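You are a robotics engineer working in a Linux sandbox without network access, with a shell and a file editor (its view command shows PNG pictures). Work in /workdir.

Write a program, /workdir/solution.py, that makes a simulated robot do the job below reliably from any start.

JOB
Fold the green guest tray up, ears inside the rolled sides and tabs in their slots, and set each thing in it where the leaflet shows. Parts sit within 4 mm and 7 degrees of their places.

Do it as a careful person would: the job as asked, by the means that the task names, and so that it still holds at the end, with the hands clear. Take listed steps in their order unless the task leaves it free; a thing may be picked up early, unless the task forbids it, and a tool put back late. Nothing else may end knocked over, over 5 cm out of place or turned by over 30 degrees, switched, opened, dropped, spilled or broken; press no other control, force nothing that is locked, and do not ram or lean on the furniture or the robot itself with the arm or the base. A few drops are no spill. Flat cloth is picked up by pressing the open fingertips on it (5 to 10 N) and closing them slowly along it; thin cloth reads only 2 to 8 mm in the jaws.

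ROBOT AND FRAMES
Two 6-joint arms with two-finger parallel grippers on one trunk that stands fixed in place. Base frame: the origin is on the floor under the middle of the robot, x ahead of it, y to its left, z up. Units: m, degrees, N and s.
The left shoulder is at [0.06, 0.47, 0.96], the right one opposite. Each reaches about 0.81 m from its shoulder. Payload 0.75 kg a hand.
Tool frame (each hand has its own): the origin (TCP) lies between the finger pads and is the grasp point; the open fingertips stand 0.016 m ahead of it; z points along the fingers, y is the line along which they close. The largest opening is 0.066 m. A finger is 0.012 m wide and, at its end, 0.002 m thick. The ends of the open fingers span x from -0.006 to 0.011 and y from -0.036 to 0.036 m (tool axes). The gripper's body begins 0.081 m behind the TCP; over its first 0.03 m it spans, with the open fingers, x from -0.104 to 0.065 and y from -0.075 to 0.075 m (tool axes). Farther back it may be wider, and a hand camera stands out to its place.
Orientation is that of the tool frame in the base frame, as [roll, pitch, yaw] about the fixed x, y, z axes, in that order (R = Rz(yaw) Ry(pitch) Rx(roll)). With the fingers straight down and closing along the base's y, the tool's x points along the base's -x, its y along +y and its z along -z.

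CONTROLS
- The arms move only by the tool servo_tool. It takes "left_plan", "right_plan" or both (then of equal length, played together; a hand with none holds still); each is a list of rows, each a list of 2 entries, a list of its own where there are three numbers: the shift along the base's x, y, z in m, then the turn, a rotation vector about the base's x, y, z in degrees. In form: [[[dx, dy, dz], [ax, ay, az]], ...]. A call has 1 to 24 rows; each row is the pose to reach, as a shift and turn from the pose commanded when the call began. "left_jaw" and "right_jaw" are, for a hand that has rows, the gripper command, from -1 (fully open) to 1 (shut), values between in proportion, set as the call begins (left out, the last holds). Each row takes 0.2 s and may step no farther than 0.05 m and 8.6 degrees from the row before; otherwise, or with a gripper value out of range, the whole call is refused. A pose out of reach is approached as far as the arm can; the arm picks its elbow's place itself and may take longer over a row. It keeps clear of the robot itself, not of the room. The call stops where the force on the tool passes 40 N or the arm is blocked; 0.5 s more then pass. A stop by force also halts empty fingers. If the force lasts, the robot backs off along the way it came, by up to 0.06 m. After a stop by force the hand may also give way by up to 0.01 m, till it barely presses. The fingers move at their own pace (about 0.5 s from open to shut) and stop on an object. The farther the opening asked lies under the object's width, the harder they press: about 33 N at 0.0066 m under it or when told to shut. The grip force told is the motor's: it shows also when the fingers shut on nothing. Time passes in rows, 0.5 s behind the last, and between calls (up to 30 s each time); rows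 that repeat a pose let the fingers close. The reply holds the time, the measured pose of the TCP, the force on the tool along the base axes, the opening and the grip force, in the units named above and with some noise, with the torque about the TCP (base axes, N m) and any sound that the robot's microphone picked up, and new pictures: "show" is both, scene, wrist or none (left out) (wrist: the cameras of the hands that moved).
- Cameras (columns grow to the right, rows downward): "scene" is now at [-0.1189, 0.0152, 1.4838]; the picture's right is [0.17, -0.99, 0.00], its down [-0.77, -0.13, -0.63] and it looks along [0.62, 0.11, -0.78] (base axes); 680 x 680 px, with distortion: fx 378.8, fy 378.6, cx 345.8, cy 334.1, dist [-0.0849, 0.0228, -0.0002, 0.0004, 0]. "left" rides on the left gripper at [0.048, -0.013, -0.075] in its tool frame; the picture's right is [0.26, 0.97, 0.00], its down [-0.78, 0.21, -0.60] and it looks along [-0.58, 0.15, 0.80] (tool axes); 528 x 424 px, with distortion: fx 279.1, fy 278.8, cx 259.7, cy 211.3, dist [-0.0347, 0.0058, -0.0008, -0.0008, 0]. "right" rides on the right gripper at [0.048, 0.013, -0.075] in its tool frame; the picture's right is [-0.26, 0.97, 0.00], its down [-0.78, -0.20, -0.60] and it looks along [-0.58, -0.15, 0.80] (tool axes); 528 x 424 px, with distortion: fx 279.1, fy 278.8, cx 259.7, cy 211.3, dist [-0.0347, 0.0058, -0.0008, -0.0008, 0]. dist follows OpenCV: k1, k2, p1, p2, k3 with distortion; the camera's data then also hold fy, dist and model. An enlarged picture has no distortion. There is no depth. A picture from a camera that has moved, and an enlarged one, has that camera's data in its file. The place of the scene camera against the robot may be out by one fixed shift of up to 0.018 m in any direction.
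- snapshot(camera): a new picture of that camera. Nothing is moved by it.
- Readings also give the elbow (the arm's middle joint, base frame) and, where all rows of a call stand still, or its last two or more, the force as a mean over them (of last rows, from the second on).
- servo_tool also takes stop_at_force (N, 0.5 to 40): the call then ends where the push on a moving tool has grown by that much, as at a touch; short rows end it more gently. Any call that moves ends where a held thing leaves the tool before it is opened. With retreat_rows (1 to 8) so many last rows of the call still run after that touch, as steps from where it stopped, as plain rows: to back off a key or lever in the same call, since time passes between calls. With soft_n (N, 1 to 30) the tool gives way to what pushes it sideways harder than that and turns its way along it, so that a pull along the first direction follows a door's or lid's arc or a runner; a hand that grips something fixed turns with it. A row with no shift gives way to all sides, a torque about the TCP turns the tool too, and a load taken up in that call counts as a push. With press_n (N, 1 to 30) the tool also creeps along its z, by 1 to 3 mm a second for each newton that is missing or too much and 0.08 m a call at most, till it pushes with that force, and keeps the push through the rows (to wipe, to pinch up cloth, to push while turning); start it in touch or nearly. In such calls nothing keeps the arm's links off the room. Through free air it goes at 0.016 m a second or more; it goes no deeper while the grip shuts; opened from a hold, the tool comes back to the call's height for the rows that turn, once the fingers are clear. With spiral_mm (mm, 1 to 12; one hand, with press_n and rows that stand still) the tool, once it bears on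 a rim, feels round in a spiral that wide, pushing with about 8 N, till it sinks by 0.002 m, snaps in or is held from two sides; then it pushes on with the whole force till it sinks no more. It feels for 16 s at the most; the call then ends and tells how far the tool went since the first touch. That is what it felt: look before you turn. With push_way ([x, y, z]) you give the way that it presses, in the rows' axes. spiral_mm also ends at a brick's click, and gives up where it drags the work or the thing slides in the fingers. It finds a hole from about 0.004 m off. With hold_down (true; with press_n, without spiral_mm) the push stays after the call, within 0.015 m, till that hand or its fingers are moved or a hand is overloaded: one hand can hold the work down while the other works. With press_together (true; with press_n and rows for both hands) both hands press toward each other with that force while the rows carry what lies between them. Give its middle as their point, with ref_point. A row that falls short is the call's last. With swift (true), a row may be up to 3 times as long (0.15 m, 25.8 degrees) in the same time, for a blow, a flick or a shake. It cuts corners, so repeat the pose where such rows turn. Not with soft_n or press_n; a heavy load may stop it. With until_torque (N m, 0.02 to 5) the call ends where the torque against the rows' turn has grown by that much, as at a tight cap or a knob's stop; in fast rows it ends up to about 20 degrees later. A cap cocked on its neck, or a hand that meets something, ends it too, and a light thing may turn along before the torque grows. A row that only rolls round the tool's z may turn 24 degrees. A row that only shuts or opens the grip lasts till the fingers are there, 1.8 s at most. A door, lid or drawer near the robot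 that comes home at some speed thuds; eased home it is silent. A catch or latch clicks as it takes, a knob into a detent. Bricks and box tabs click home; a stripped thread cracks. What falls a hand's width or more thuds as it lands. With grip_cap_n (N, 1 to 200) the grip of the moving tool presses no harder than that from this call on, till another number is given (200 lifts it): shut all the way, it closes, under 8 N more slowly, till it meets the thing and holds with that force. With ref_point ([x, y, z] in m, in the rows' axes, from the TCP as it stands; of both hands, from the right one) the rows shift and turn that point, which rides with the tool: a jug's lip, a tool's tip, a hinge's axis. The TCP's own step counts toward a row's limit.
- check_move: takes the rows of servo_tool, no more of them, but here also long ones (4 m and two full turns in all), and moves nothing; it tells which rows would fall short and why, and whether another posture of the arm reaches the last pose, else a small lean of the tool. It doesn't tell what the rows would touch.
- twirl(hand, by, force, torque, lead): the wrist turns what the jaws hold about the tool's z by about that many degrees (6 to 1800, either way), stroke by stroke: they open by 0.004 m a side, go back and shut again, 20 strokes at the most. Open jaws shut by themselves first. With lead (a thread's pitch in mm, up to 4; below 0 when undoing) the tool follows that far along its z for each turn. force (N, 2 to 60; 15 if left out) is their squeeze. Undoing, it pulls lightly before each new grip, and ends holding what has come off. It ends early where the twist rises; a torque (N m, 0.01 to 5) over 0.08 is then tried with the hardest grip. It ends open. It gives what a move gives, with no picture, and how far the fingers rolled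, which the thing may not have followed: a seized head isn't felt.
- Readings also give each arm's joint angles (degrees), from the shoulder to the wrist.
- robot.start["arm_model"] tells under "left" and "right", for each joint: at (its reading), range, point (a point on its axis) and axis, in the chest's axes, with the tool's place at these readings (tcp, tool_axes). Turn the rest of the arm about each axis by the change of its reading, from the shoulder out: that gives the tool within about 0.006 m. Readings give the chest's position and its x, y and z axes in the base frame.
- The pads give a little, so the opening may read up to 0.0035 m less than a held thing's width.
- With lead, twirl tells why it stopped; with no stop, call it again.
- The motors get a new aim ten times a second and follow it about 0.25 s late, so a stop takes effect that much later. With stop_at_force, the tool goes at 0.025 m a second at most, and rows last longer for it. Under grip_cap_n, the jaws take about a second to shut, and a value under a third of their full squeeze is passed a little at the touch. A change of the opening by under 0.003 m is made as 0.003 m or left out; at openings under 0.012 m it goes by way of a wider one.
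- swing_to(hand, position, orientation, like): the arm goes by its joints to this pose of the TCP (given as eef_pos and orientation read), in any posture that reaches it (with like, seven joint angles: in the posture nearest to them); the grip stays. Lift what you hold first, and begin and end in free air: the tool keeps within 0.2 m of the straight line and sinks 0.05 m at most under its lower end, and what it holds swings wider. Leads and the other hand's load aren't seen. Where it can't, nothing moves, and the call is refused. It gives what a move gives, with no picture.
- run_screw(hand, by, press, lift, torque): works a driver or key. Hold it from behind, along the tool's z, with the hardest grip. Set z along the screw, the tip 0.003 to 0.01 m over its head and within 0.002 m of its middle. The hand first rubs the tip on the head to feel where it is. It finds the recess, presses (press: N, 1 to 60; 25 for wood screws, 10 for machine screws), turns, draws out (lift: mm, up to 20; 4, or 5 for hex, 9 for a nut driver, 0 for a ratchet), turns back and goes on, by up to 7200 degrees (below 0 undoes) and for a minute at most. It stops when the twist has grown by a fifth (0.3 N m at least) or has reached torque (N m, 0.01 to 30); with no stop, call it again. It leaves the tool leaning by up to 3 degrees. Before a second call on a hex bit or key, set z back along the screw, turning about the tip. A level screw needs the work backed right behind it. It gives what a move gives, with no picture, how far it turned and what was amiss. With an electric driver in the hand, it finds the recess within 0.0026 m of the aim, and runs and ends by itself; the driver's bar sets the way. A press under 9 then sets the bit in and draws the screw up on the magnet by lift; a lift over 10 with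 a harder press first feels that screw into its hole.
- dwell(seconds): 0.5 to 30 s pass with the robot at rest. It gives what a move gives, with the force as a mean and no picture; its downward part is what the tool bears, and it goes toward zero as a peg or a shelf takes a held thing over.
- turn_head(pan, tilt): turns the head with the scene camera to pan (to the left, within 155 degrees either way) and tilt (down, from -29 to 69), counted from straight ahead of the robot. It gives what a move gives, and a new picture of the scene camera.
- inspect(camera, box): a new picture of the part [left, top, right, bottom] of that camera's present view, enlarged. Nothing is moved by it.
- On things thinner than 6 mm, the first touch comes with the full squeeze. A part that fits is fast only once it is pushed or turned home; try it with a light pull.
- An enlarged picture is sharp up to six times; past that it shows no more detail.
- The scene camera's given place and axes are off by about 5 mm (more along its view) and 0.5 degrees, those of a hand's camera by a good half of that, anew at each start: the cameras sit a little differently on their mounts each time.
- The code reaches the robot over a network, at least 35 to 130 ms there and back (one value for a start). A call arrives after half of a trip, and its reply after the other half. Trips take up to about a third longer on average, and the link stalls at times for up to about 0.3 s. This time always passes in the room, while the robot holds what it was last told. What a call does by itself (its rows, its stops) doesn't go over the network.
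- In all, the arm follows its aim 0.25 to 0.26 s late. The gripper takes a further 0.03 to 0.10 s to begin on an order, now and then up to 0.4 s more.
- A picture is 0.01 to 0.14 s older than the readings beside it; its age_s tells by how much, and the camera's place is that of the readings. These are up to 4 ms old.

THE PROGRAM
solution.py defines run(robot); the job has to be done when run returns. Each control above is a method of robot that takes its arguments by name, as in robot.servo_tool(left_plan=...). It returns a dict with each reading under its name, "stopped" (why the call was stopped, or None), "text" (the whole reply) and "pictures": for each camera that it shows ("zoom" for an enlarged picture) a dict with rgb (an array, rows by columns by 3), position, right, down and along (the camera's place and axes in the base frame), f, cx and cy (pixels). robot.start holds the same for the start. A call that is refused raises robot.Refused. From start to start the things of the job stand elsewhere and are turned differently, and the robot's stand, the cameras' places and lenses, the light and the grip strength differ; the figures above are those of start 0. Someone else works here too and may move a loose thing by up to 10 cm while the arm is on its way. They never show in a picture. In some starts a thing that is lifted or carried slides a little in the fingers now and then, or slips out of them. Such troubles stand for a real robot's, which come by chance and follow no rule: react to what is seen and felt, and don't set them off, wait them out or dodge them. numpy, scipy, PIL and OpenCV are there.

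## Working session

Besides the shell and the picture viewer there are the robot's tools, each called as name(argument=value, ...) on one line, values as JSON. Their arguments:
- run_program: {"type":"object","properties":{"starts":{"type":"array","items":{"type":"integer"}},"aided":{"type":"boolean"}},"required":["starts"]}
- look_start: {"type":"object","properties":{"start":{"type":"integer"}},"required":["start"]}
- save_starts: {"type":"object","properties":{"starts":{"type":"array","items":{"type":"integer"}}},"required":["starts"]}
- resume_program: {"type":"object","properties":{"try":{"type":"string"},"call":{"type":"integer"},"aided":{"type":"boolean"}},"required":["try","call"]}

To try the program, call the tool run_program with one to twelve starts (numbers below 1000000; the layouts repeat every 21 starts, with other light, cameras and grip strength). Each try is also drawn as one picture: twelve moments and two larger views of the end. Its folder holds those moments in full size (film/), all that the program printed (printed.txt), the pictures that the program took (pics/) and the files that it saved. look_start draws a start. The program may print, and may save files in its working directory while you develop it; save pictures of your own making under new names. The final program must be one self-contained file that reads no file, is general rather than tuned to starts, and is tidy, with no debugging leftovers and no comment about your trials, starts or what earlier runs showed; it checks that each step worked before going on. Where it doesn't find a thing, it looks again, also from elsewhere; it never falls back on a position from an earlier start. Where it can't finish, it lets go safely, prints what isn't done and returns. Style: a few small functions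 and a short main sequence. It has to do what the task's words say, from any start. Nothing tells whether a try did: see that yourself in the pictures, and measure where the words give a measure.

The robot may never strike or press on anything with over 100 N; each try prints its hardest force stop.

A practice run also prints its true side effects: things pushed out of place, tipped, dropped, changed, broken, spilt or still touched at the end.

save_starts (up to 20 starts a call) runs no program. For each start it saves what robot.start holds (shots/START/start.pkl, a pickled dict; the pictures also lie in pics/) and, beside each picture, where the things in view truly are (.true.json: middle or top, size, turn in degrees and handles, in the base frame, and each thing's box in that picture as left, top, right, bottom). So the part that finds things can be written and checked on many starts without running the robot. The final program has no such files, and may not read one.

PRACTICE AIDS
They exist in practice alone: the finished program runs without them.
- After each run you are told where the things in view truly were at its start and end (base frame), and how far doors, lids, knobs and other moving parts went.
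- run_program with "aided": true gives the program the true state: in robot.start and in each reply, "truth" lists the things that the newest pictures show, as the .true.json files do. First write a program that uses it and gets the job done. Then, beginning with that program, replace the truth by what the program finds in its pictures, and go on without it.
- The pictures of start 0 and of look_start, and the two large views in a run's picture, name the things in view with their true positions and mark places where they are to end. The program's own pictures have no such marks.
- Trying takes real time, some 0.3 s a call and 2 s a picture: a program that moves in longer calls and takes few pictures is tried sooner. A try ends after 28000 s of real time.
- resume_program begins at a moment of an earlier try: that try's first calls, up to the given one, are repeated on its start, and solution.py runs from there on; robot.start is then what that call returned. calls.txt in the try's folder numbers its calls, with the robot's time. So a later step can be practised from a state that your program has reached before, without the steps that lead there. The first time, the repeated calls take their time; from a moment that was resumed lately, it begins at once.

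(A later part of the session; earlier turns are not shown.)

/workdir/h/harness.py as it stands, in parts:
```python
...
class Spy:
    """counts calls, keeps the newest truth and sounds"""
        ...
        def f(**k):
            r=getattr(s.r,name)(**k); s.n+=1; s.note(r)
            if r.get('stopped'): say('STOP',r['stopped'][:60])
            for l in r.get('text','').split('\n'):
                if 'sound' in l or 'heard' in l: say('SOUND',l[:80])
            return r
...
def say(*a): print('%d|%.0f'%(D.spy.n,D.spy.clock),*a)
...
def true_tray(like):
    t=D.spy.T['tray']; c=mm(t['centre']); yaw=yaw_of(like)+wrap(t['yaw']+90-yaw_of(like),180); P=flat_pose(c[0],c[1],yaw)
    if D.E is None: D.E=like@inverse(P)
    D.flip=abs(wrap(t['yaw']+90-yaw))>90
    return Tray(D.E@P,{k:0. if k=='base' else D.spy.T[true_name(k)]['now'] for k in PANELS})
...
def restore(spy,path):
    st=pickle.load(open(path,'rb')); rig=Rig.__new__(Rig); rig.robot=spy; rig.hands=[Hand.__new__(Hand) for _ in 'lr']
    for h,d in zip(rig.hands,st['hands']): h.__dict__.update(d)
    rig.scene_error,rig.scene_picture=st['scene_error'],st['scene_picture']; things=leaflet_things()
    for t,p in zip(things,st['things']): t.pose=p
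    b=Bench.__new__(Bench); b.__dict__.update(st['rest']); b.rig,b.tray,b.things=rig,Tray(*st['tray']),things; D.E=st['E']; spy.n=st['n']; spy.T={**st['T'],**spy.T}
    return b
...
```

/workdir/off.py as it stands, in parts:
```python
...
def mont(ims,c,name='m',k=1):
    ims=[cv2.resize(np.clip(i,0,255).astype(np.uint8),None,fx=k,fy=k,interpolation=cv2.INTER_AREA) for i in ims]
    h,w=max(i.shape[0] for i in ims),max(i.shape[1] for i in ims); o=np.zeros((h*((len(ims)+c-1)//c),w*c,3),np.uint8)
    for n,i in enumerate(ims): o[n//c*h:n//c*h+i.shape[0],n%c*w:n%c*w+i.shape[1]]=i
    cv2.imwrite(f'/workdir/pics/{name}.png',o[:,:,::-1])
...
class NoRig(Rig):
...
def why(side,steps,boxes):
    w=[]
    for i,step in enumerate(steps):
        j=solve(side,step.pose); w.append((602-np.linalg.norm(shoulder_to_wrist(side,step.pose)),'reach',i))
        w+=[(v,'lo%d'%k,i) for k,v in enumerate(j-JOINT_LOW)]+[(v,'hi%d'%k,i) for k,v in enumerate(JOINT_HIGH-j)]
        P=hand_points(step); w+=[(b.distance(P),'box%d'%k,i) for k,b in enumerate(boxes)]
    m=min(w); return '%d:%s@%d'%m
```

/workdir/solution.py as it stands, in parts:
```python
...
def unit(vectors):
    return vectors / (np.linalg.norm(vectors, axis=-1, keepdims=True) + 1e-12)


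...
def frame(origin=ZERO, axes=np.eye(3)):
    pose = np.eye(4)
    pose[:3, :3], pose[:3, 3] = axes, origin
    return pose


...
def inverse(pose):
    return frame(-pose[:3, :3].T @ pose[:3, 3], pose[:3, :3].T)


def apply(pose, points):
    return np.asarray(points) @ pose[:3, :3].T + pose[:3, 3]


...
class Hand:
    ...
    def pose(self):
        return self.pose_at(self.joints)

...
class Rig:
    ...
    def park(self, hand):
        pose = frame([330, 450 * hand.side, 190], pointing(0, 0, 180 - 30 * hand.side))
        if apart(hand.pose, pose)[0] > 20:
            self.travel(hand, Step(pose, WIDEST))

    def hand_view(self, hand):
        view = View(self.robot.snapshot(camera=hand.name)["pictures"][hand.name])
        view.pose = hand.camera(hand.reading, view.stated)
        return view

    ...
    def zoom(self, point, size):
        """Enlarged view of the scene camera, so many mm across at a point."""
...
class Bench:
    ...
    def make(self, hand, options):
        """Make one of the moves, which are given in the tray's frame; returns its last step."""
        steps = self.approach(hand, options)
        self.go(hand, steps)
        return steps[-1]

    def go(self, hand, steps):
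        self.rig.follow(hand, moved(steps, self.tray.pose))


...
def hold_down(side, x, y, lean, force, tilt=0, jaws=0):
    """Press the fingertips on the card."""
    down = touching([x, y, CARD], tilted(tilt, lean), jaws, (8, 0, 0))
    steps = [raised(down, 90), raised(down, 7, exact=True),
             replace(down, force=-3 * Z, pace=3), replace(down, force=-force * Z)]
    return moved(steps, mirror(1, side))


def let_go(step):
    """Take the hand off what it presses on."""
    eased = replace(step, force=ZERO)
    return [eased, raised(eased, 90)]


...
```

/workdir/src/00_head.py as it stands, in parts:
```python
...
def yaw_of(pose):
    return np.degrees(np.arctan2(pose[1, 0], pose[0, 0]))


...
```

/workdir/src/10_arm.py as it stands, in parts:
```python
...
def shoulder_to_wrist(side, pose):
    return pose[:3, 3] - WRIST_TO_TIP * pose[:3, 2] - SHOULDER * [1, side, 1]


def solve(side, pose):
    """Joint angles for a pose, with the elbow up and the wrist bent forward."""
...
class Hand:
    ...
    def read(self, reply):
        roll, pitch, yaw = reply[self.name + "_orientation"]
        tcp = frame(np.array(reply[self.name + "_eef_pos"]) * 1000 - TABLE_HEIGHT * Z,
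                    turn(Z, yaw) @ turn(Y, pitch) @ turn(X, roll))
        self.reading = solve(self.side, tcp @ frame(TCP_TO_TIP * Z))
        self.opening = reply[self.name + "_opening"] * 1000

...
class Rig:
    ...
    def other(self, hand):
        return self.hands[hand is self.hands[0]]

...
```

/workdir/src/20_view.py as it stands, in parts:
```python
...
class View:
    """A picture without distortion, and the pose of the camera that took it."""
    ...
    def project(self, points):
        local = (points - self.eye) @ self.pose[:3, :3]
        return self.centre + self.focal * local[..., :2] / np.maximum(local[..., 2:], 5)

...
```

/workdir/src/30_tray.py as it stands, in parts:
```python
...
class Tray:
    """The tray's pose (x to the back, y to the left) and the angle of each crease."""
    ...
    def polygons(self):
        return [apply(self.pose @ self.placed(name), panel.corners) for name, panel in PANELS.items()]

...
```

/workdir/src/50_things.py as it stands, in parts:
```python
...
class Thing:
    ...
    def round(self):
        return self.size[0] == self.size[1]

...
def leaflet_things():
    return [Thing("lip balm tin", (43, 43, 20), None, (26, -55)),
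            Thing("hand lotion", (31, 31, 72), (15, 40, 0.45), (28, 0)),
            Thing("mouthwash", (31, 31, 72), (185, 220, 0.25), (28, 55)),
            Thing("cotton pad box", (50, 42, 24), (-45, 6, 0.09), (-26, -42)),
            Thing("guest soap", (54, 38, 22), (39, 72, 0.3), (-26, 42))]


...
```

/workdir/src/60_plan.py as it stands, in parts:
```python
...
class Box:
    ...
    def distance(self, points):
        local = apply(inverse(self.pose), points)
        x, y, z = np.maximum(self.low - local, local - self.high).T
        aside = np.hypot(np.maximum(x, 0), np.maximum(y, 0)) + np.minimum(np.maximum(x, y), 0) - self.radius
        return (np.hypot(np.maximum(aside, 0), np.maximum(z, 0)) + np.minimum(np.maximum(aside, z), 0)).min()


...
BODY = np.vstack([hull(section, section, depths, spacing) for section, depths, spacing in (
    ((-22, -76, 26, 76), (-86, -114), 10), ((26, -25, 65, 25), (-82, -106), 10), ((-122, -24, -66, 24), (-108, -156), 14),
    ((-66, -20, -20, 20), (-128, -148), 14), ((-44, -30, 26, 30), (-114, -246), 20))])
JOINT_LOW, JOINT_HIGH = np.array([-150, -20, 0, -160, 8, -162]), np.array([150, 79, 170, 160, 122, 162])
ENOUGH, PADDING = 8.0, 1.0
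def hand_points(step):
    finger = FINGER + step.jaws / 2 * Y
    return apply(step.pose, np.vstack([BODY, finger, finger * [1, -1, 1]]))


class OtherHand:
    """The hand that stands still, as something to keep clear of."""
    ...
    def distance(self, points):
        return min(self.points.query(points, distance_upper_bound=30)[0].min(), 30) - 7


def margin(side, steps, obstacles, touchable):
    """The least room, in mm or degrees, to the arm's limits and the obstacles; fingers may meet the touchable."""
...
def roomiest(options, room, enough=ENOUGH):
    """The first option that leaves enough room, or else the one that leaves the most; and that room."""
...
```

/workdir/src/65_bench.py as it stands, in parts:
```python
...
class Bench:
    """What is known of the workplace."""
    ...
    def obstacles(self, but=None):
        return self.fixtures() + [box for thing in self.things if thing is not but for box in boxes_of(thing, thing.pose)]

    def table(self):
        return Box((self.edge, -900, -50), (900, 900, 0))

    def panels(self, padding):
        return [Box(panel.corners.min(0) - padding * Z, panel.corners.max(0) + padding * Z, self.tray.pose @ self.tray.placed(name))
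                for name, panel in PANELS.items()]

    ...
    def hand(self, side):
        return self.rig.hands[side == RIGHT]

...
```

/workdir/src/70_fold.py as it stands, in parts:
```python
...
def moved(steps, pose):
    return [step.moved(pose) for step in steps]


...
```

run_program(starts=[13,2], aided=true)

```text
start 13: the program ran to its end; ended at 735 s after 397 calls; force stops 0; side effects: none; picture: runs/045_start13/film.png
truly, at the start (base frame, m): green guest tray middle [0.446, 0.026, 0.741], turned 92.0 degrees; mouthwash middle [0.43, -0.191, 0.776], turned -98.0 degrees; hand lotion middle [0.634, 0.318, 0.776], turned -48.0 degrees; guest soap middle [0.378, 0.306, 0.751], turned -73.0 degrees; cotton pad box middle [0.346, -0.195, 0.752], turned -174.0 degrees; lip balm tin middle [0.456, 0.304, 0.75], turned -111.0 degrees; green guest tray left back ear middle [0.374, -0.104, 0.741], turned to 0.0 degrees (shut 90.0, open 0.0); green guest tray right back ear middle [0.366, 0.151, 0.741], turned to 0.0 degrees (shut 90.0, open 0.0); green guest tray left outer wall middle [0.45, -0.101, 0.741], turned to 0.0 degrees (shut 90.0, open 0.0); green guest tray right inner wall middle [0.44, 0.199, 0.741], turned to -0.0 degrees (shut 90.0, open 0.0); green guest tray left wall top middle [0.451, -0.124, 0.741], turned to -0.0 degrees (shut 90.0, open 0.0); green guest tray right wall top middle [0.441, 0.176, 0.741], turned to -0.0 degrees (shut 90.0, open 0.0); green guest tray back wall middle [0.369, 0.023, 0.741], turned to -0.0 degrees (shut 90.0, open 0.0); green guest tray left inner wall middle [0.451, -0.147, 0.741], turned to -0.0 degrees (shut 90.0, open 0.0); green guest tray right outer wall middle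 [0.442, 0.153, 0.741], turned to 0.0 degrees (shut 90.0, open 0.0); green guest tray right front ear middle [0.517, 0.156, 0.741], turned to 0.0 degrees (shut 90.0, open 0.0)
truly, at the end (base frame, m): green guest tray middle [0.398, 0.053, 0.741], turned 97.0 degrees; mouthwash middle [0.498, -0.204, 0.776], turned -98.0 degrees; hand lotion middle [0.634, 0.318, 0.776], turned -48.0 degrees; guest soap middle [0.378, 0.306, 0.751], turned -73.0 degrees; cotton pad box middle [0.346, -0.195, 0.752], turned -174.0 degrees; lip balm tin middle [0.456, 0.304, 0.75], turned -111.0 degrees; small flush button middle [0.372, 0.492, 0.761], turned -90.0 degrees; small trim ring middle [0.372, 0.419, 0.754], turned -90.0 degrees; large flush button middle [0.372, 0.565, 0.761], turned -90.0 degrees; cover plate middle [0.496, 0.481, 0.767], turned -90.0 degrees; green guest tray right inner wall middle [0.379, 0.21, 0.783], turned to 1.2 degrees (shut 90.0, open 0.0); green guest tray right wall top middle [0.381, 0.193, 0.768], turned to 1.1 degrees (shut 90.0, open 0.0); green guest tray right outer wall middle [0.383, 0.174, 0.754], turned to 37.3 degrees (shut 90.0, open 0.0); green guest tray right back ear middle [0.344, 0.152, 0.768], turned to 84.9 degrees (shut 90.0, open 0.0); green guest tray right front ear middle [0.428, 0.163, 0.769], turned to 84.1 degrees (shut 90.0, open 0.0); back plate middle [0.472, 0.715, 0.769], turned -90.0 degrees
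truly, parts that move: green guest tray left back ear turns from 90 (shut) to 0 (open) degrees: 0 at the start, -0.3 to 151.2 on the way, 86.9 at the end; green guest tray right back ear turns from 90 (shut) to 0 (open) degrees: 0 at the start, 0 to 145.8 on the way, 84.9 at the end; green guest tray left outer wall turns from 90 (shut) to 0 (open) degrees: 0 at the start, 0 to 33.6 on the way, 12.5 at the end; green guest tray right inner wall turns from 90 (shut) to 0 (open) degrees: -0 at the start, -0 to 2.1 on the way, 1.2 at the end; green guest tray left wall top turns from 90 (shut) to 0 (open) degrees: -0 at the start, -0 to 1.9 on the way, 1.1 at the end; green guest tray right wall top turns from 90 (shut) to 0 (open) degrees: -0 at the start, -0 to 2.3 on the way, 1.1 at the end; green guest tray back wall turns from 90 (shut) to 0 (open) degrees: -0 at the start, -0 to 126.4 on the way, 67.3 at the end; green guest tray left inner wall turns from 90 (shut) to 0 (open) degrees: -0 at the start, -0 to 0.9 on the way, 0.9 at the end
68|110 tray (443.4 24.4 1.9) -0 -0 0 0 0 -0 0 -0 -0 0 -0 -0
68|110 edge 297 board 373 place (379.5 40.0 0.0) E (-2.6 -0.8 -0.1) flip True
68|110 > carry mouthwash
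97|166 tray (443.4 24.4 1.9) -0 -0 0 0 0 -0 0 -0 -0 0 -0 -0
97|166    mouthwash (15.9 -286.7 -100.0) z 0.0 0
97|166 > slide
110|189 tray (402.4 31.5 2.9) 0 0 0 0 0 -0 0 -0 -0 0 -0 -0
110|189 > slide
122|210 tray (387.4 36.5 2.9) 0 0 0 0 0 0 0 -0 -0 0 -0 -0
122|210 > slide
134|230 tray (383.4 37.5 1.9) 0 0 0 0 0 0 0 -0 -0 0 -0 -0
134|230 > slide
146|249 tray (382.4 37.5 1.9) 0 0 0 0 0 0 0 -0 -0 0 -0 -0
146|249 > fold_front_wall
154|263   option 1 room 6
167|295 tray (387.4 37.5 0.9) 67 1 0 -0 -0 0 0 -0 0 0 -0 -0
167|295 > crease_back_wall
167|295   option 4 room 2
176|310   option 1 room 6
197|355 tray (388.4 39.5 0.9) 67 16 0 -0 0 0 1 -0 0 1 -0 -0
197|355 > fold_back_wall
205|369   option 4 room 6
223|406 tray (383.4 41.5 3.9) 67 66 0 -0 -0 0 0 -0 0 0 -0 -0
223|406 > fold_ears 1 [-1, 1]
257|472 tray (383.4 40.5 4.9) 67 66 85 -0 84 0 0 -0 0 0 -0 -0
257|472 > fold_ears -1 [-1, 1]
276|506   option 1 room 0
291|539 tray (382.4 38.5 2.9) 62 65 85 87 84 84 0 -0 0 0 -0 -0
291|539 > crease_end 1
291|539   option 13 room 7
309|574 tray (385.4 38.5 3.9) 62 65 84 87 83 84 16 1 1 1 0 -0
309|574 > raise_end 1
325|599 SETBACK tray moved
330|612 tray (396.4 46.5 5.9) 67 65 84 87 83 84 14 1 1 0 0 -0
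330|612 > raise_end 1
354|657 tray (398.4 46.5 5.9) 67 65 85 87 84 84 35 1 1 1 0 -0
354|657 > crease_end -1
354|657   option 13 room -6
373|690 tray (395.5 50.5 6.9) 67 65 84 86 84 83 31 0 1 13 1 -0
373|690 > raise_end 1
397|735 tray (395.5 51.5 6.9) 67 65 85 87 84 83 37 1 1 12 1 1

start 2: the program ran to its end; ended at 274 s after 157 calls; force stops 0; side effects: none; picture: runs/045_start2/film.png
truly, at the start (base frame, m): green guest tray middle [0.465, -0.042, 0.741], turned -83.0 degrees; mouthwash middle [0.572, -0.307, 0.776], turned 107.0 degrees; hand lotion middle [0.568, 0.231, 0.776], turned -153.0 degrees; guest soap middle [0.426, 0.232, 0.751], turned 4.0 degrees; cotton pad box middle [0.477, -0.285, 0.752], turned 148.0 degrees; lip balm tin middle [0.505, 0.22, 0.75], turned -16.0 degrees; green guest tray left front ear middle [0.374, 0.075, 0.741], turned to -0.0 degrees (shut 90.0, open 0.0); green guest tray left wall top middle [0.446, 0.107, 0.741], turned to -0.0 degrees (shut 90.0, open 0.0); green guest tray left inner wall middle [0.443, 0.13, 0.741], turned to -0.0 degrees (shut 90.0, open 0.0); green guest tray left outer wall middle [0.449, 0.084, 0.741], turned to 0.0 degrees (shut 90.0, open 0.0); green guest tray right front ear middle [0.406, -0.178, 0.741], turned to 0.0 degrees (shut 90.0, open 0.0); green guest tray front wall middle [0.388, -0.052, 0.741], turned to -0.0 degrees (shut 90.0, open 0.0); green guest tray left back ear middle [0.523, 0.094, 0.741], turned to 0.0 degrees (shut 90.0, open 0.0); green guest tray right outer wall middle [0.481, -0.168, 0.741], turned to 0.0 degrees (shut 90.0, open 0.0); green guest tray right wall top middle [0.484, -0.191, 0.741], turned to -0.0 degrees (shut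 90.0, open 0.0); green guest tray right inner wall middle [0.487, -0.214, 0.741], turned to -0.0 degrees (shut 90.0, open 0.0)
truly, at the end (base frame, m): green guest tray middle [0.431, -0.011, 0.741], turned -84.0 degrees; mouthwash middle [0.572, -0.307, 0.776], turned 107.0 degrees; hand lotion middle [0.568, 0.231, 0.776], turned -153.0 degrees; guest soap middle [0.426, 0.232, 0.751], turned 4.0 degrees; cotton pad box middle [0.477, -0.285, 0.752], turned 148.0 degrees; lip balm tin middle [0.505, 0.22, 0.75], turned -16.0 degrees; large flush button middle [0.422, 0.465, 0.761], turned -90.0 degrees; small flush button middle [0.422, 0.392, 0.761], turned -90.0 degrees; small trim ring middle [0.422, 0.319, 0.754], turned -90.0 degrees; cover plate middle [0.546, 0.381, 0.767], turned -90.0 degrees; back plate middle [0.522, 0.615, 0.769], turned -90.0 degrees; flush plate board middle [0.552, 0.605, 0.749], turned -90.0 degrees; green guest tray right inner wall middle [0.449, -0.183, 0.741], turned to -0.0 degrees (shut 90.0, open 0.0); flush plate leaflet middle [0.684, 0.545, 0.897], turned -90.0 degrees; green guest tray left inner wall middle [0.413, 0.161, 0.741], turned to 0.0 degrees (shut 90.0, open 0.0); green guest tray right front ear middle [0.369, -0.146, 0.741], turned to 0.1 degrees (shut 90.0, open 0.0)
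truly, parts that move: green guest tray left front ear turns from 90 (shut) to 0 (open) degrees: -0 at the start, -0 to 0.2 on the way, 0.2 at the end; green guest tray left wall top turns from 90 (shut) to 0 (open) degrees: -0 at the start, -0 to -0 on the way, 0 at the end; green guest tray left inner wall turns from 90 (shut) to 0 (open) degrees: -0 at the start, -0 to -0 on the way, 0 at the end; green guest tray left outer wall turns from 90 (shut) to 0 (open) degrees: 0 at the start, 0 to 0.1 on the way, 0.1 at the end; green guest tray right front ear turns from 90 (shut) to 0 (open) degrees: 0 at the start, 0 to 0.1 on the way, 0.1 at the end; green guest tray front wall turns from 90 (shut) to 0 (open) degrees: -0 at the start, -0 to 0.1 on the way, 0.1 at the end; green guest tray left back ear turns from 90 (shut) to 0 (open) degrees: 0 at the start, 0 to 0.2 on the way, 0.2 at the end; green guest tray right outer wall turns from 90 (shut) to 0 (open) degrees: 0 at the start, 0 to 0.1 on the way, 0.1 at the end
68|107 tray (467.6 -41.3 7.6) -0 -0 -0 0 0 0 0 -0 -0 0 -0 -0
68|107 edge 352 board 277 place (434.5 -10.0 0.0) E (2.2 -4.1 0.6) flip False
68|107 > slide
81|147 tray (440.3 -18.6 7.6) 0 0 0 0 0 0 0 0 -0 0 -0 -0
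81|147 > slide
95|170 tray (433.3 -11.7 7.6) 0 0 0 0 0 0 0 0 0 0 -0 -0
95|170 > slide
106|189 tray (433.3 -10.7 7.6) 0 0 0 0 0 0 0 0 0 0 -0 -0
106|189 > slide
117|209 tray (436.3 -9.6 7.6) 0 0 0 0 0 0 0 0 0 0 -0 -0
117|209 > slide
130|230 tray (432.3 -10.7 6.6) 0 0 0 0 0 0 0 0 0 0 -0 -0
130|230 > slide
143|252 tray (435.3 -9.6 6.6) 0 0 0 0 0 0 0 0 0 0 -0 -0
143|252 > slide
157|274 tray (433.3 -10.7 6.6) 0 0 0 0 0 0 0 0 0 0 -0 -0
```

View /workdir/runs/045_start13/film.png

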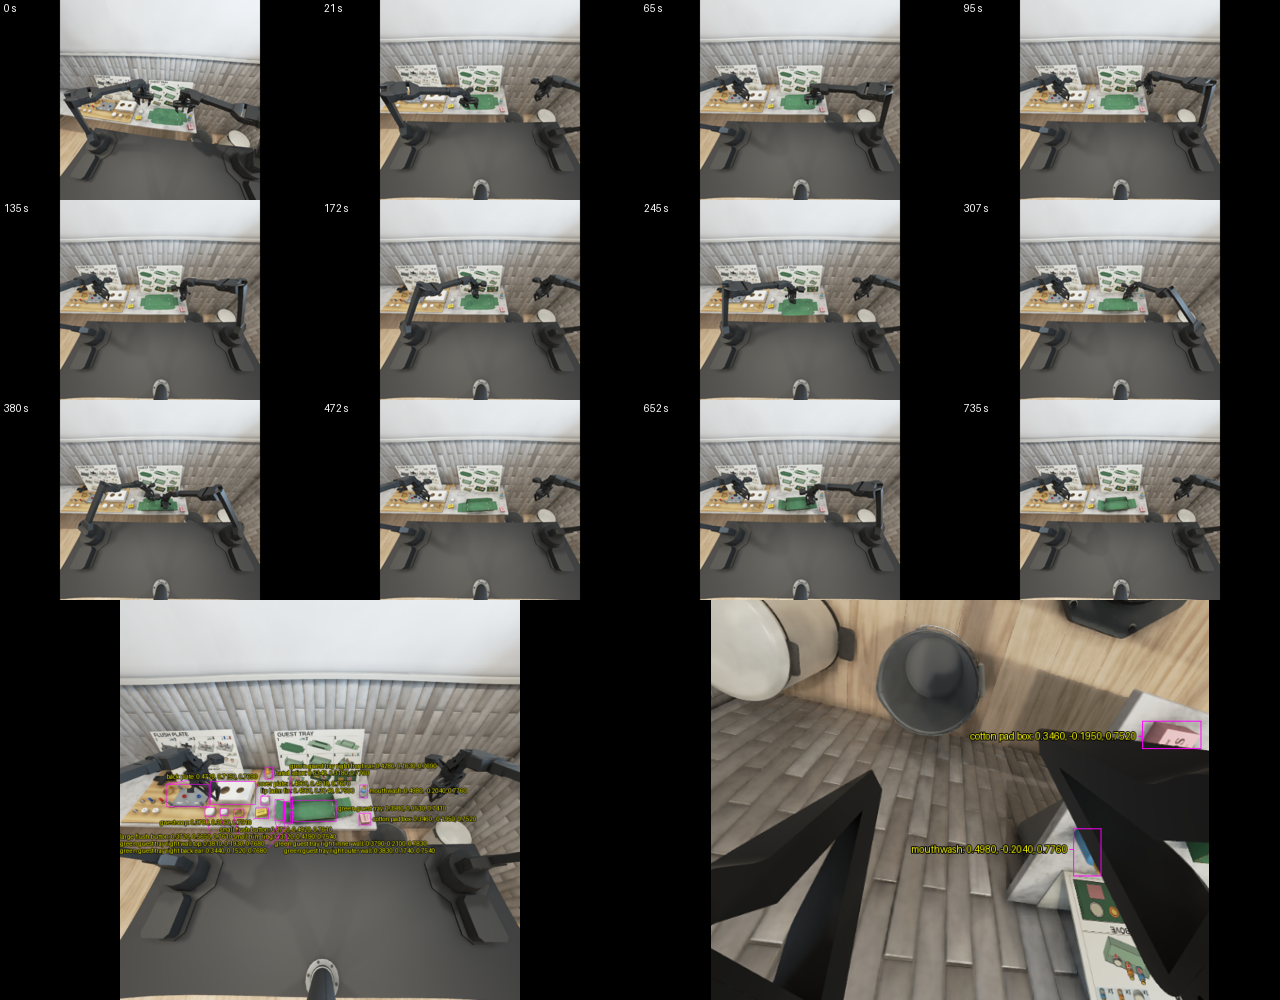

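```bash
cd /workdir && cat > dv.py <<'E'
exec(open('/workdir/off.py').read())
def load(run):
    return [d for f in sorted(glob.glob(f'/workdir/runs/{run}*/data.pkl')) for d in [dict(x,run=f.split('/')[-2]) for x in pickle.load(open(f,'rb'))]]
def view_of(d):
    v=View.__new__(View); v.rgb=d['rgb'].astype(np.float32); v.focal,v.centre,v.pose,v.stated=d['focal'],d['centre'],d['pose'].copy(),d['stated']; return v
def wire(v,tray,im=None,col=(255,0,255)):
    im=np.clip(v.rgb,0,255).astype(np.uint8).copy() if im is None else im
    for p in tray.polygons(): cv2.polylines(im,[np.round(v.project(p)*16).astype(np.int32)],True,col,1,cv2.LINE_AA,4)
    return im
def label(im,t): cv2.putText(im,t,(4,16),0,0.55,(255,255,0),2); return im
def bench_at(path):
    st=pickle.load(open(path,'rb')); rig=NoRig(); things=leaflet_things()
    for h,d in zip(rig.hands,st['hands']): h.__dict__.update(d)
    for t,p in zip(things,st['things']): t.pose=p
    b=Bench.__new__(Bench); b.__dict__.update(st['rest']); b.rig,b.tray,b.things=rig,Tray(*st['tray']),things; return b
def why(side,steps,obs,touch):
    w=[]
    for i,step in enumerate(steps):
        j=solve(side,step.pose); w.append((602-np.linalg.norm(shoulder_to_wrist(side,step.pose)),'reach',i))
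        w+=[(v,'lo%d'%k,i) for k,v in enumerate(j-JOINT_LOW)]+[(v,'hi%d'%k,i) for k,v in enumerate(JOINT_HIGH-j)]
        P=hand_points(step); w+=[(b.distance(P),'hand' if isinstance(b,OtherHand) else 'box%d'%k,i) for k,b in enumerate(obs)]+[(b.distance(P[:len(BODY)]),'pan%d'%k,i) for k,b in enumerate(touch)]
    return '%d:%s@%d'%min(w)
def explain(b,f,*a):
    def approach(hand,options):
        options=list(options); o=b.rig.other(hand); obs=b.obstacles()+([OtherHand(o.st)] if getattr(o,'st',None) else []); touch=b.panels(PADDING)+[b.table()]
        print(' '.join('%d/'%k+why(hand.side,moved(st,b.tray.pose),obs,touch) for k,st in enumerate(options)))
        st,room=roomiest(options,lambda st:margin(hand.side,moved(st,b.tray.pose),obs,touch),2); hand.st=st[-1].moved(b.tray.pose); return st
    b.approach=approach; f(b,*a)
E
cat > t29.py <<'E'
exec(open('dv.py').read())
D=load('045_start13'); print([(i,d['kind'],d['tag']) for i,d in enumerate(D) if i>26])
sel=[d for d in D if d['tag'].startswith('raise_end')][:6]
mont([label(wire(view_of(d),Tray(*d['tray'])),d['tag']) for d in sel],3,k=0.75)
explain(bench_at('runs/045_start13/ck291.pkl'),crease_end,1); explain(bench_at('runs/045_start13/ck354.pkl'),crease_end,-1)
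E
OMP_NUM_THREADS=1 python3 t29.py; grep -n "both\|to2" dev/e*.py | head
```

```text
[(27, 'hover', 'crease_back_wall'), (28, 'hover', 'crease_back_wall'), (29, 'scene', 'crease_back_wall'), (30, 'hover', 'fold_back_wall'), (31, 'hover', 'fold_back_wall'), (32, 'scene', 'fold_back_wall'), (33, 'hover', 'fold_ears 1 [-1, 1]'), (34, 'hover', 'fold_ears 1 [-1, 1]'), (35, 'hover', 'fold_ears 1 [-1, 1]'), (36, 'scene', 'fold_ears 1 [-1, 1]'), (37, 'hover', 'fold_ears -1 [-1, 1]'), (38, 'hover', 'fold_ears -1 [-1, 1]'), (39, 'hover', 'fold_ears -1 [-1, 1]'), (40, 'scene', 'fold_ears -1 [-1, 1]'), (41, 'hover', 'crease_end 1'), (42, 'scene', 'crease_end 1'), (43, 'hover', 'raise_end 1'), (44, 'hover', 'raise_end 1'), (45, 'scene', 'raise_end 1'), (46, 'hover', 'raise_end 1'), (47, 'hover', 'raise_end 1'), (48, 'scene', 'raise_end 1'), (49, 'hover', 'crease_end -1'), (50, 'scene', 'crease_end -1'), (51, 'hover', 'raise_end 1'), (52, 'hover', 'raise_end 1'), (53, 'scene', 'raise_end 1')]
0/-19:lo3@34 1/-15:hi3@34 2/-19:hi3@26 3/-35:reach@0 4/-63:reach@0 5/-1:reach@0 6/-16:hi3@30 7/-6:hi3@30 8/-19:hi3@26 9/-35:reach@0 10/-63:reach@0 11/-1:reach@0 12/-8:hi3@26 13/6:lo4@29 14/-19:hi3@26 15/-35:reach@0 16/-63:reach@0 17/-1:reach@0
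0/-17:lo5@37 1/-13:lo5@34 2/-17:lo5@18 3/-125:reach@0 4/-151:reach@0 5/-92:reach@0 6/-17:lo5@29 7/-12:lo5@30 8/-17:lo5@18 9/-125:reach@0 10/-151:reach@0 11/-92:reach@0 12/-16:lo5@26 13/-5:lo4@24 14/-17:lo5@18 15/-125:reach@0 16/-151:reach@0 17/-92:reach@0
dev/e11.py:3:    to2(b,T.p(0,75,60),T.p(0,-75,60),T.tool(0,-35,90),T.tool(0,35,-90),left_jaw=1,right_jaw=1)
dev/e13.py:3:    to2(b,T.p(10,75,60),T.p(10,-75,60),T.tool(0,-25,90),T.tool(0,25,-90),left_jaw=1,right_jaw=1)
dev/e13.py:4:    for z in (20,10,6): to2(b,T.p(10,75,z),T.p(10,-75,z),learn=1)
dev/e13.py:6:    to2(b,T.p(10,75,1.6),T.p(10,-75,1.6),step=0.002); L.say(); R.say(); look(b)
dev/e13.py:9:        to2(b,T.p(x,75,1.6),T.p(x,-75,1.6),step=0.008); L.say(); R.say(); look(b)
dev/e13.py:10:    L.f=R.f=np.zeros(3); to2(b,L.tip,R.tip);  L.say(); R.say()
dev/e13.py:11:    to2(b,T.p(-65,75,40),T.p(-65,-75,40)); R.to(T.p(0,-200,150)); look(b); retray(b)
dev/e9.py:3:    to2(b,T.p(10,75,60),T.p(10,-75,60),T.tool(0,-25,90),T.tool(0,25,-90),left_jaw=1,right_jaw=1)
dev/e9.py:4:    for z in (20,10,6): to2(b,T.p(10,75,z),T.p(10,-75,z),learn=1)
dev/e9.py:5:    to2(b,T.p(10,75,-4),T.p(10,-75,-4),step=0.004); L.say(); R.say(); look(b)
```

View /workdir/pics/m.png

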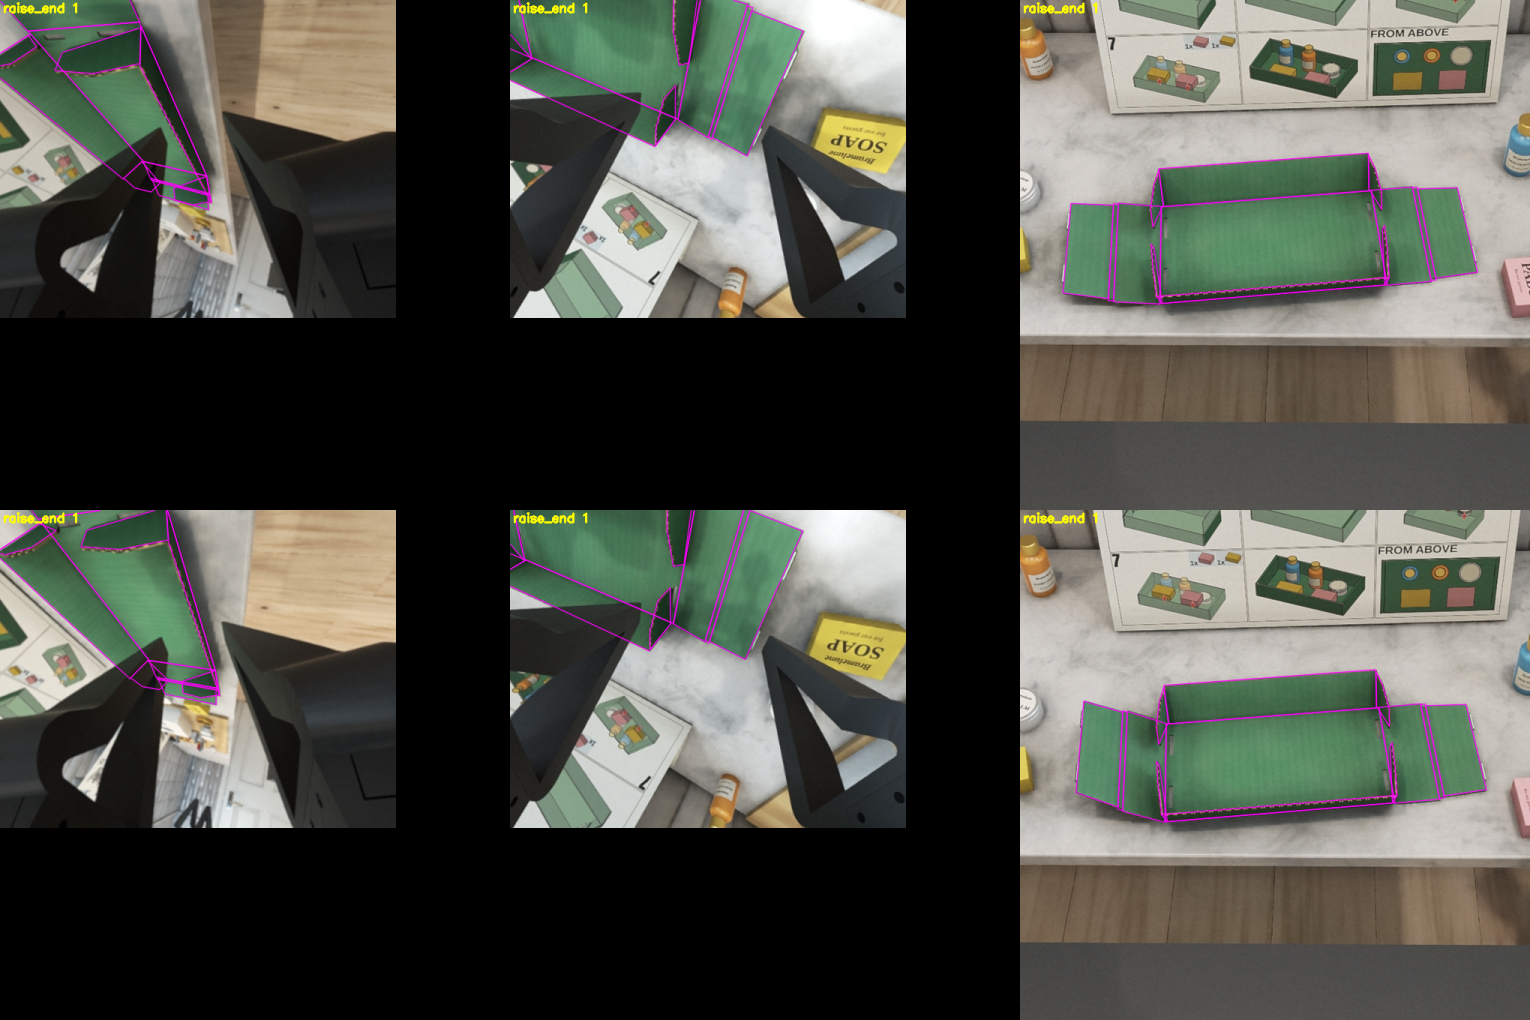

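```bash
cd /workdir && cat > t30.py <<'E'
exec(open('dv.py').read())
D=load('045_start13')
for d in D[41:]: print(d['kind'],d['tag'],d['n'],d['tray'][0][:2,3],round(yaw_of(d['tray'][0]),1),np.array(list(d['tray'][1].values()))[1:].round())
E
python3 t30.py; sed -n 305,330p runs/045_start13/calls.txt | cut -c1-200; cat dev/e13.py
```

```text
hover crease_end 1 294 [382.43  38.5 ] 2.9 [62. 65. 85. 87. 84. 84.  0. -0.  0.  0. -0. -0.]
scene crease_end 1 309 [385.43  38.49] 3.9 [62. 65. 84. 87. 83. 84. 16.  1.  1.  1.  0. -0.]
hover raise_end 1 312 [385.43  38.49] 3.9 [62. 65. 84. 87. 83. 84. 16.  1.  1.  1.  0. -0.]
hover raise_end 1 325 [391.44  44.48] 4.9 [91. 65. 84. 87. 83. 84. 14.  1.  1.  0.  0. -0.]
scene raise_end 1 330 [396.44  46.47] 5.9 [67. 65. 84. 87. 83. 84. 14.  1.  1.  0.  0. -0.]
hover raise_end 1 332 [396.44  46.47] 5.9 [67. 65. 84. 87. 83. 84. 14.  1.  1.  0.  0. -0.]
hover raise_end 1 342 [395.44  45.47] 5.9 [91. 65. 85. 87. 83. 84. 12.  1.  1.  0.  0. -0.]
scene raise_end 1 354 [398.44  46.47] 5.9 [67. 65. 85. 87. 84. 84. 35.  1.  1.  1.  0. -0.]
hover crease_end -1 357 [398.44  46.47] 5.9 [67. 65. 85. 87. 84. 84. 35.  1.  1.  1.  0. -0.]
scene crease_end -1 373 [395.45  50.47] 6.9 [67. 65. 84. 86. 84. 83. 31.  0.  1. 13.  1. -0.]
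hover raise_end 1 375 [395.45  50.47] 6.9 [67. 65. 84. 86. 84. 83. 31.  0.  1. 13.  1.  1.]
hover raise_end 1 387 [393.45  50.48] 6.9 [92. 65. 88. 87. 84. 83. 31.  0.  1. 12.  1.  1.]
scene raise_end 1 397 [395.45  51.47] 6.9 [67. 65. 85. 87. 84. 83. 37.  1.  1. 12.  1.  1.]
305 565.1 s servo_tool
306 567.0 s servo_tool
307 572.5 s servo_tool
308 573.9 s servo_tool
309 574.1 s inspect
310 579.9 s servo_tool
311 581.1 s servo_tool
312 581.2 s snapshot
313 582.9 s servo_tool
314 583.9 s servo_tool
315 584.9 s servo_tool
316 585.9 s servo_tool
317 586.9 s servo_tool
318 588.1 s servo_tool
319 589.2 s servo_tool
320 590.2 s servo_tool
321 591.2 s servo_tool
322 592.2 s servo_tool
323 595.7 s servo_tool
324 599.2 s servo_tool
325 599.3 s snapshot
326 601.5 s servo_tool
327 603.8 s servo_tool
328 607.0 s servo_tool
329 611.9 s servo_tool
330 612.0 s inspect
def run(robot):
    b,L,R,T=setup(robot); L.use([8,0,16]); R.use([8,0,16])
    to2(b,T.p(10,75,60),T.p(10,-75,60),T.tool(0,-25,90),T.tool(0,25,-90),left_jaw=1,right_jaw=1)
    for z in (20,10,6): to2(b,T.p(10,75,z),T.p(10,-75,z),learn=1)
    L.f=R.f=np.array([0,0,-5.])
    to2(b,T.p(10,75,1.6),T.p(10,-75,1.6),step=0.002); L.say(); R.say(); look(b)
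    L.f=R.f=np.array([-2,0,-5.])
    for x in (-10,-35,-65):
        to2(b,T.p(x,75,1.6),T.p(x,-75,1.6),step=0.008); L.say(); R.say(); look(b)
    L.f=R.f=np.zeros(3); to2(b,L.tip,R.tip);  L.say(); R.say()
    to2(b,T.p(-65,75,40),T.p(-65,-75,40)); R.to(T.p(0,-200,150)); look(b); retray(b)
    save(b,'s1.pkl')
    y=0
    def tool(t,lean=30): return T.R@Ry(-t)@T.R.T@T.tool(0,-lean,90)
    L.use([8,33,16])
    L.to(T.p(-39,y,60),tool(15),jaw=-1)
    for z in (20,10,6): L.to(T.p(-39,y,z),learn=1)
    L.to(T.p(-39,y,1.6),step=0.002,f=[0,0,-10]); L.say(); look(b,cam='left')
    L.push([0,0,-10],n=6,jaw=1,grip_cap_n=4); L.say(); print(b.r['left_grip_force']); look(b,cam='left')
    for t in (10,5,0,-5,-10,-15,-20,-25,-30):
        g=b.r['left_opening']*1000; tip=L.tip; L.use([8,g/2,16])
        L.to(tip,tool(t)); L.say(t); print(b.r['left_grip_force']); look(b,cam='left')
    L.to(L.tip,tool(0),jaw=-1,f=[0,0,0]);look(b,cam='left')
    save(b)
```

```bash
cd /workdir && cat > build.sh <<'E'
#!/bin/bash
# build.sh [dev scripts]: all of src, then the harness and the given dev scripts
cd /workdir
if [ -z "$1" ]; then cat src/*.py > solution.py; else cat src/*.py h/harness.py > solution.py; for f in "$@"; do cat h/$f.py >> solution.py; done; fi
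python3 -m py_compile solution.py
E
cat > h/x1.py <<'E'
def peek(b):
    b.rig.hand_view(b.rig.hands[0]); b.rig.zoom(b.tray.pose[:3,3],480); t=true_tray(b.tray.pose); b.tray.pose,b.tray.angles=t.pose,t.angles
def run(robot):
    D.spy=spy=Spy(robot); b=restore(spy,'/workdir/runs/045_start2/ck68.pkl'); b.check_tray=lambda h:None
    for side,y,f,ff,d in ((1,172,3,0.4,(30,0)),(1,172,3,0.4,(-30,0)),(1,172,6,0.4,(-30,0)),(1,172,2,0.4,(30,0)),(-1,172,3,0.25,(-30,0)),(-1,172,3,0.4,(0,20)),(-1,172,3,0.4,(5,0)),(1,127,3,0.4,(-30,0)),(1,95,3,0.4,(30,0))):
        hand=b.hand(side); P0=b.tray.pose.copy(); d=np.r_[d,0.]
        press=hold_down(side,0,y,10,f); drag=replace(press[-1].moved(frame(d)),force=ff*f*unit(d)-f*Z,pace=6)
        b.make(hand,[press]); h0=hand.pose; b.go(hand,[drag,drag]); h1=hand.pose; b.go(hand,let_go(drag)); b.rig.park(hand); peek(b)
        q=np.array([0,y*side,0]); say(side,y,f,d,'hand',apply(inverse(P0),h1[:3,3])-apply(inverse(P0),h0[:3,3]),'point',apply(inverse(P0)@b.tray.pose,q)-q,'other end',apply(inverse(P0)@b.tray.pose,-q)+q,'turn %.1f'%yaw_of(inverse(P0)@b.tray.pose))
E
./build.sh aided x1
```

```text
(no output)
```

resume_program(try="045_start2", call=68, aided=true)

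```text
start 2: the program ran to its end; ended at 330 s after 102 calls; force stops 0; side effects: none; picture: runs/046_start2/film.png
truly, at the start (base frame, m): green guest tray middle [0.465, -0.042, 0.741], turned -83.0 degrees; mouthwash middle [0.572, -0.307, 0.776], turned 107.0 degrees; hand lotion middle [0.568, 0.231, 0.776], turned -153.0 degrees; guest soap middle [0.426, 0.232, 0.751], turned 4.0 degrees; cotton pad box middle [0.477, -0.285, 0.752], turned 148.0 degrees; lip balm tin middle [0.505, 0.22, 0.75], turned -16.0 degrees; green guest tray left front ear middle [0.374, 0.075, 0.741], turned to -0.0 degrees (shut 90.0, open 0.0); green guest tray left wall top middle [0.446, 0.107, 0.741], turned to -0.0 degrees (shut 90.0, open 0.0); green guest tray left inner wall middle [0.443, 0.13, 0.741], turned to -0.0 degrees (shut 90.0, open 0.0); green guest tray left outer wall middle [0.449, 0.084, 0.741], turned to 0.0 degrees (shut 90.0, open 0.0); green guest tray right front ear middle [0.406, -0.178, 0.741], turned to 0.0 degrees (shut 90.0, open 0.0); green guest tray front wall middle [0.388, -0.052, 0.741], turned to -0.0 degrees (shut 90.0, open 0.0); green guest tray left back ear middle [0.523, 0.094, 0.741], turned to 0.0 degrees (shut 90.0, open 0.0); green guest tray right outer wall middle [0.481, -0.168, 0.741], turned to 0.0 degrees (shut 90.0, open 0.0); green guest tray right wall top middle [0.484, -0.191, 0.741], turned to -0.0 degrees (shut 90.0, open 0.0); green guest tray right inner wall middle [0.487, -0.214, 0.741], turned to -0.0 degrees (shut 90.0, open 0.0)
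truly, at the end (base frame, m): green guest tray middle [0.473, -0.045, 0.741], turned -84.0 degrees; mouthwash middle [0.572, -0.307, 0.776], turned 107.0 degrees; hand lotion middle [0.568, 0.231, 0.776], turned -153.0 degrees; guest soap middle [0.426, 0.232, 0.751], turned 4.0 degrees; cotton pad box middle [0.477, -0.285, 0.752], turned 148.0 degrees; lip balm tin middle [0.505, 0.22, 0.75], turned -16.0 degrees; large flush button middle [0.422, 0.465, 0.761], turned -90.0 degrees; small flush button middle [0.422, 0.392, 0.761], turned -90.0 degrees; small trim ring middle [0.422, 0.319, 0.754], turned -90.0 degrees; cover plate middle [0.546, 0.381, 0.767], turned -90.0 degrees; back plate middle [0.522, 0.615, 0.769], turned -90.0 degrees; flush plate board middle [0.552, 0.605, 0.749], turned -90.0 degrees; green guest tray right front ear middle [0.41, -0.179, 0.741], turned to 0.1 degrees (shut 90.0, open 0.0); green guest tray right inner wall middle [0.489, -0.217, 0.741], turned to 0.1 degrees (shut 90.0, open 0.0); green guest tray right wall top middle [0.487, -0.194, 0.741], turned to -0.1 degrees (shut 90.0, open 0.0); flush plate leaflet middle [0.684, 0.545, 0.897], turned -90.0 degrees
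truly, parts that move: green guest tray left front ear turns from 90 (shut) to 0 (open) degrees: -0 at the start, -0 to -0 on the way, 0 at the end; green guest tray left wall top turns from 90 (shut) to 0 (open) degrees: -0 at the start, -0.1 to 0.4 on the way, 0.4 at the end; green guest tray left inner wall turns from 90 (shut) to 0 (open) degrees: -0 at the start, -0 to 0.2 on the way, 0.1 at the end; green guest tray left outer wall turns from 90 (shut) to 0 (open) degrees: 0 at the start, -0.1 to 0.1 on the way, 0.1 at the end; green guest tray right front ear turns from 90 (shut) to 0 (open) degrees: 0 at the start, 0 to 0.1 on the way, 0.1 at the end; green guest tray front wall turns from 90 (shut) to 0 (open) degrees: -0 at the start, -0 to 0.3 on the way, 0.3 at the end; green guest tray left back ear turns from 90 (shut) to 0 (open) degrees: 0 at the start, 0 to 0.8 on the way, 0.8 at the end; green guest tray right outer wall turns from 90 (shut) to 0 (open) degrees: 0 at the start, 0 to 0.1 on the way, 0.1 at the end
78|147 1 172 3 [30.  0.  0.] hand [29.7 -2.7  0.3] point [22.8 -3.2  0. ] other end [10.7 -3.   0. ] turn -2.0
90|170 1 172 3 [-30.   0.   0.] hand [-33.1  -1.7  -0.3] point [-18.1  -1.4   0. ] other end [-0.1 -1.   0. ] turn 3.0
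102|193 1 172 6 [-30.   0.   0.] hand [-33.5  -2.    0. ] point [-19.4  -2.3   0. ] other end [-7.4 -2.   0. ] turn 2.0
114|216 1 172 2 [30.  0.  0.] hand [29.2 -2.7 -0. ] point [13.7 -2.9  0. ] other end [ 7.7 -2.9  0. ] turn -1.0
122|236 -1 172 3 [-30.   0.   0.] hand [-27.1  -1.4   0. ] point [-14.3  -1.    0. ] other end [ 3.8 -1.4  0. ] turn -3.0
134|259 -1 172 3 [ 0. 20.  0.] hand [ 4.7 16.5  0.6] point [ 6.5 13.7  0. ] other end [ 0.5 13.7  0. ] turn 1.0
146|281 -1 172 3 [5. 0. 0.] hand [7.4 1.1 0.4] point [5.2 1.4 0. ] other end [5.2 1.4 0. ] turn -0.0
158|305 1 127 3 [-30.   0.   0.] hand [-30.5  -1.1   0.3] point [-25.7  -2.2   0. ] other end [-21.2  -2.1   0. ] turn 1.0
170|329 1 95 3 [30.  0.  0.] hand [26.9 -7.2  0.1] point [25.5 -7.2  0. ] other end [18.9 -7.1  0. ] turn -2.0
```

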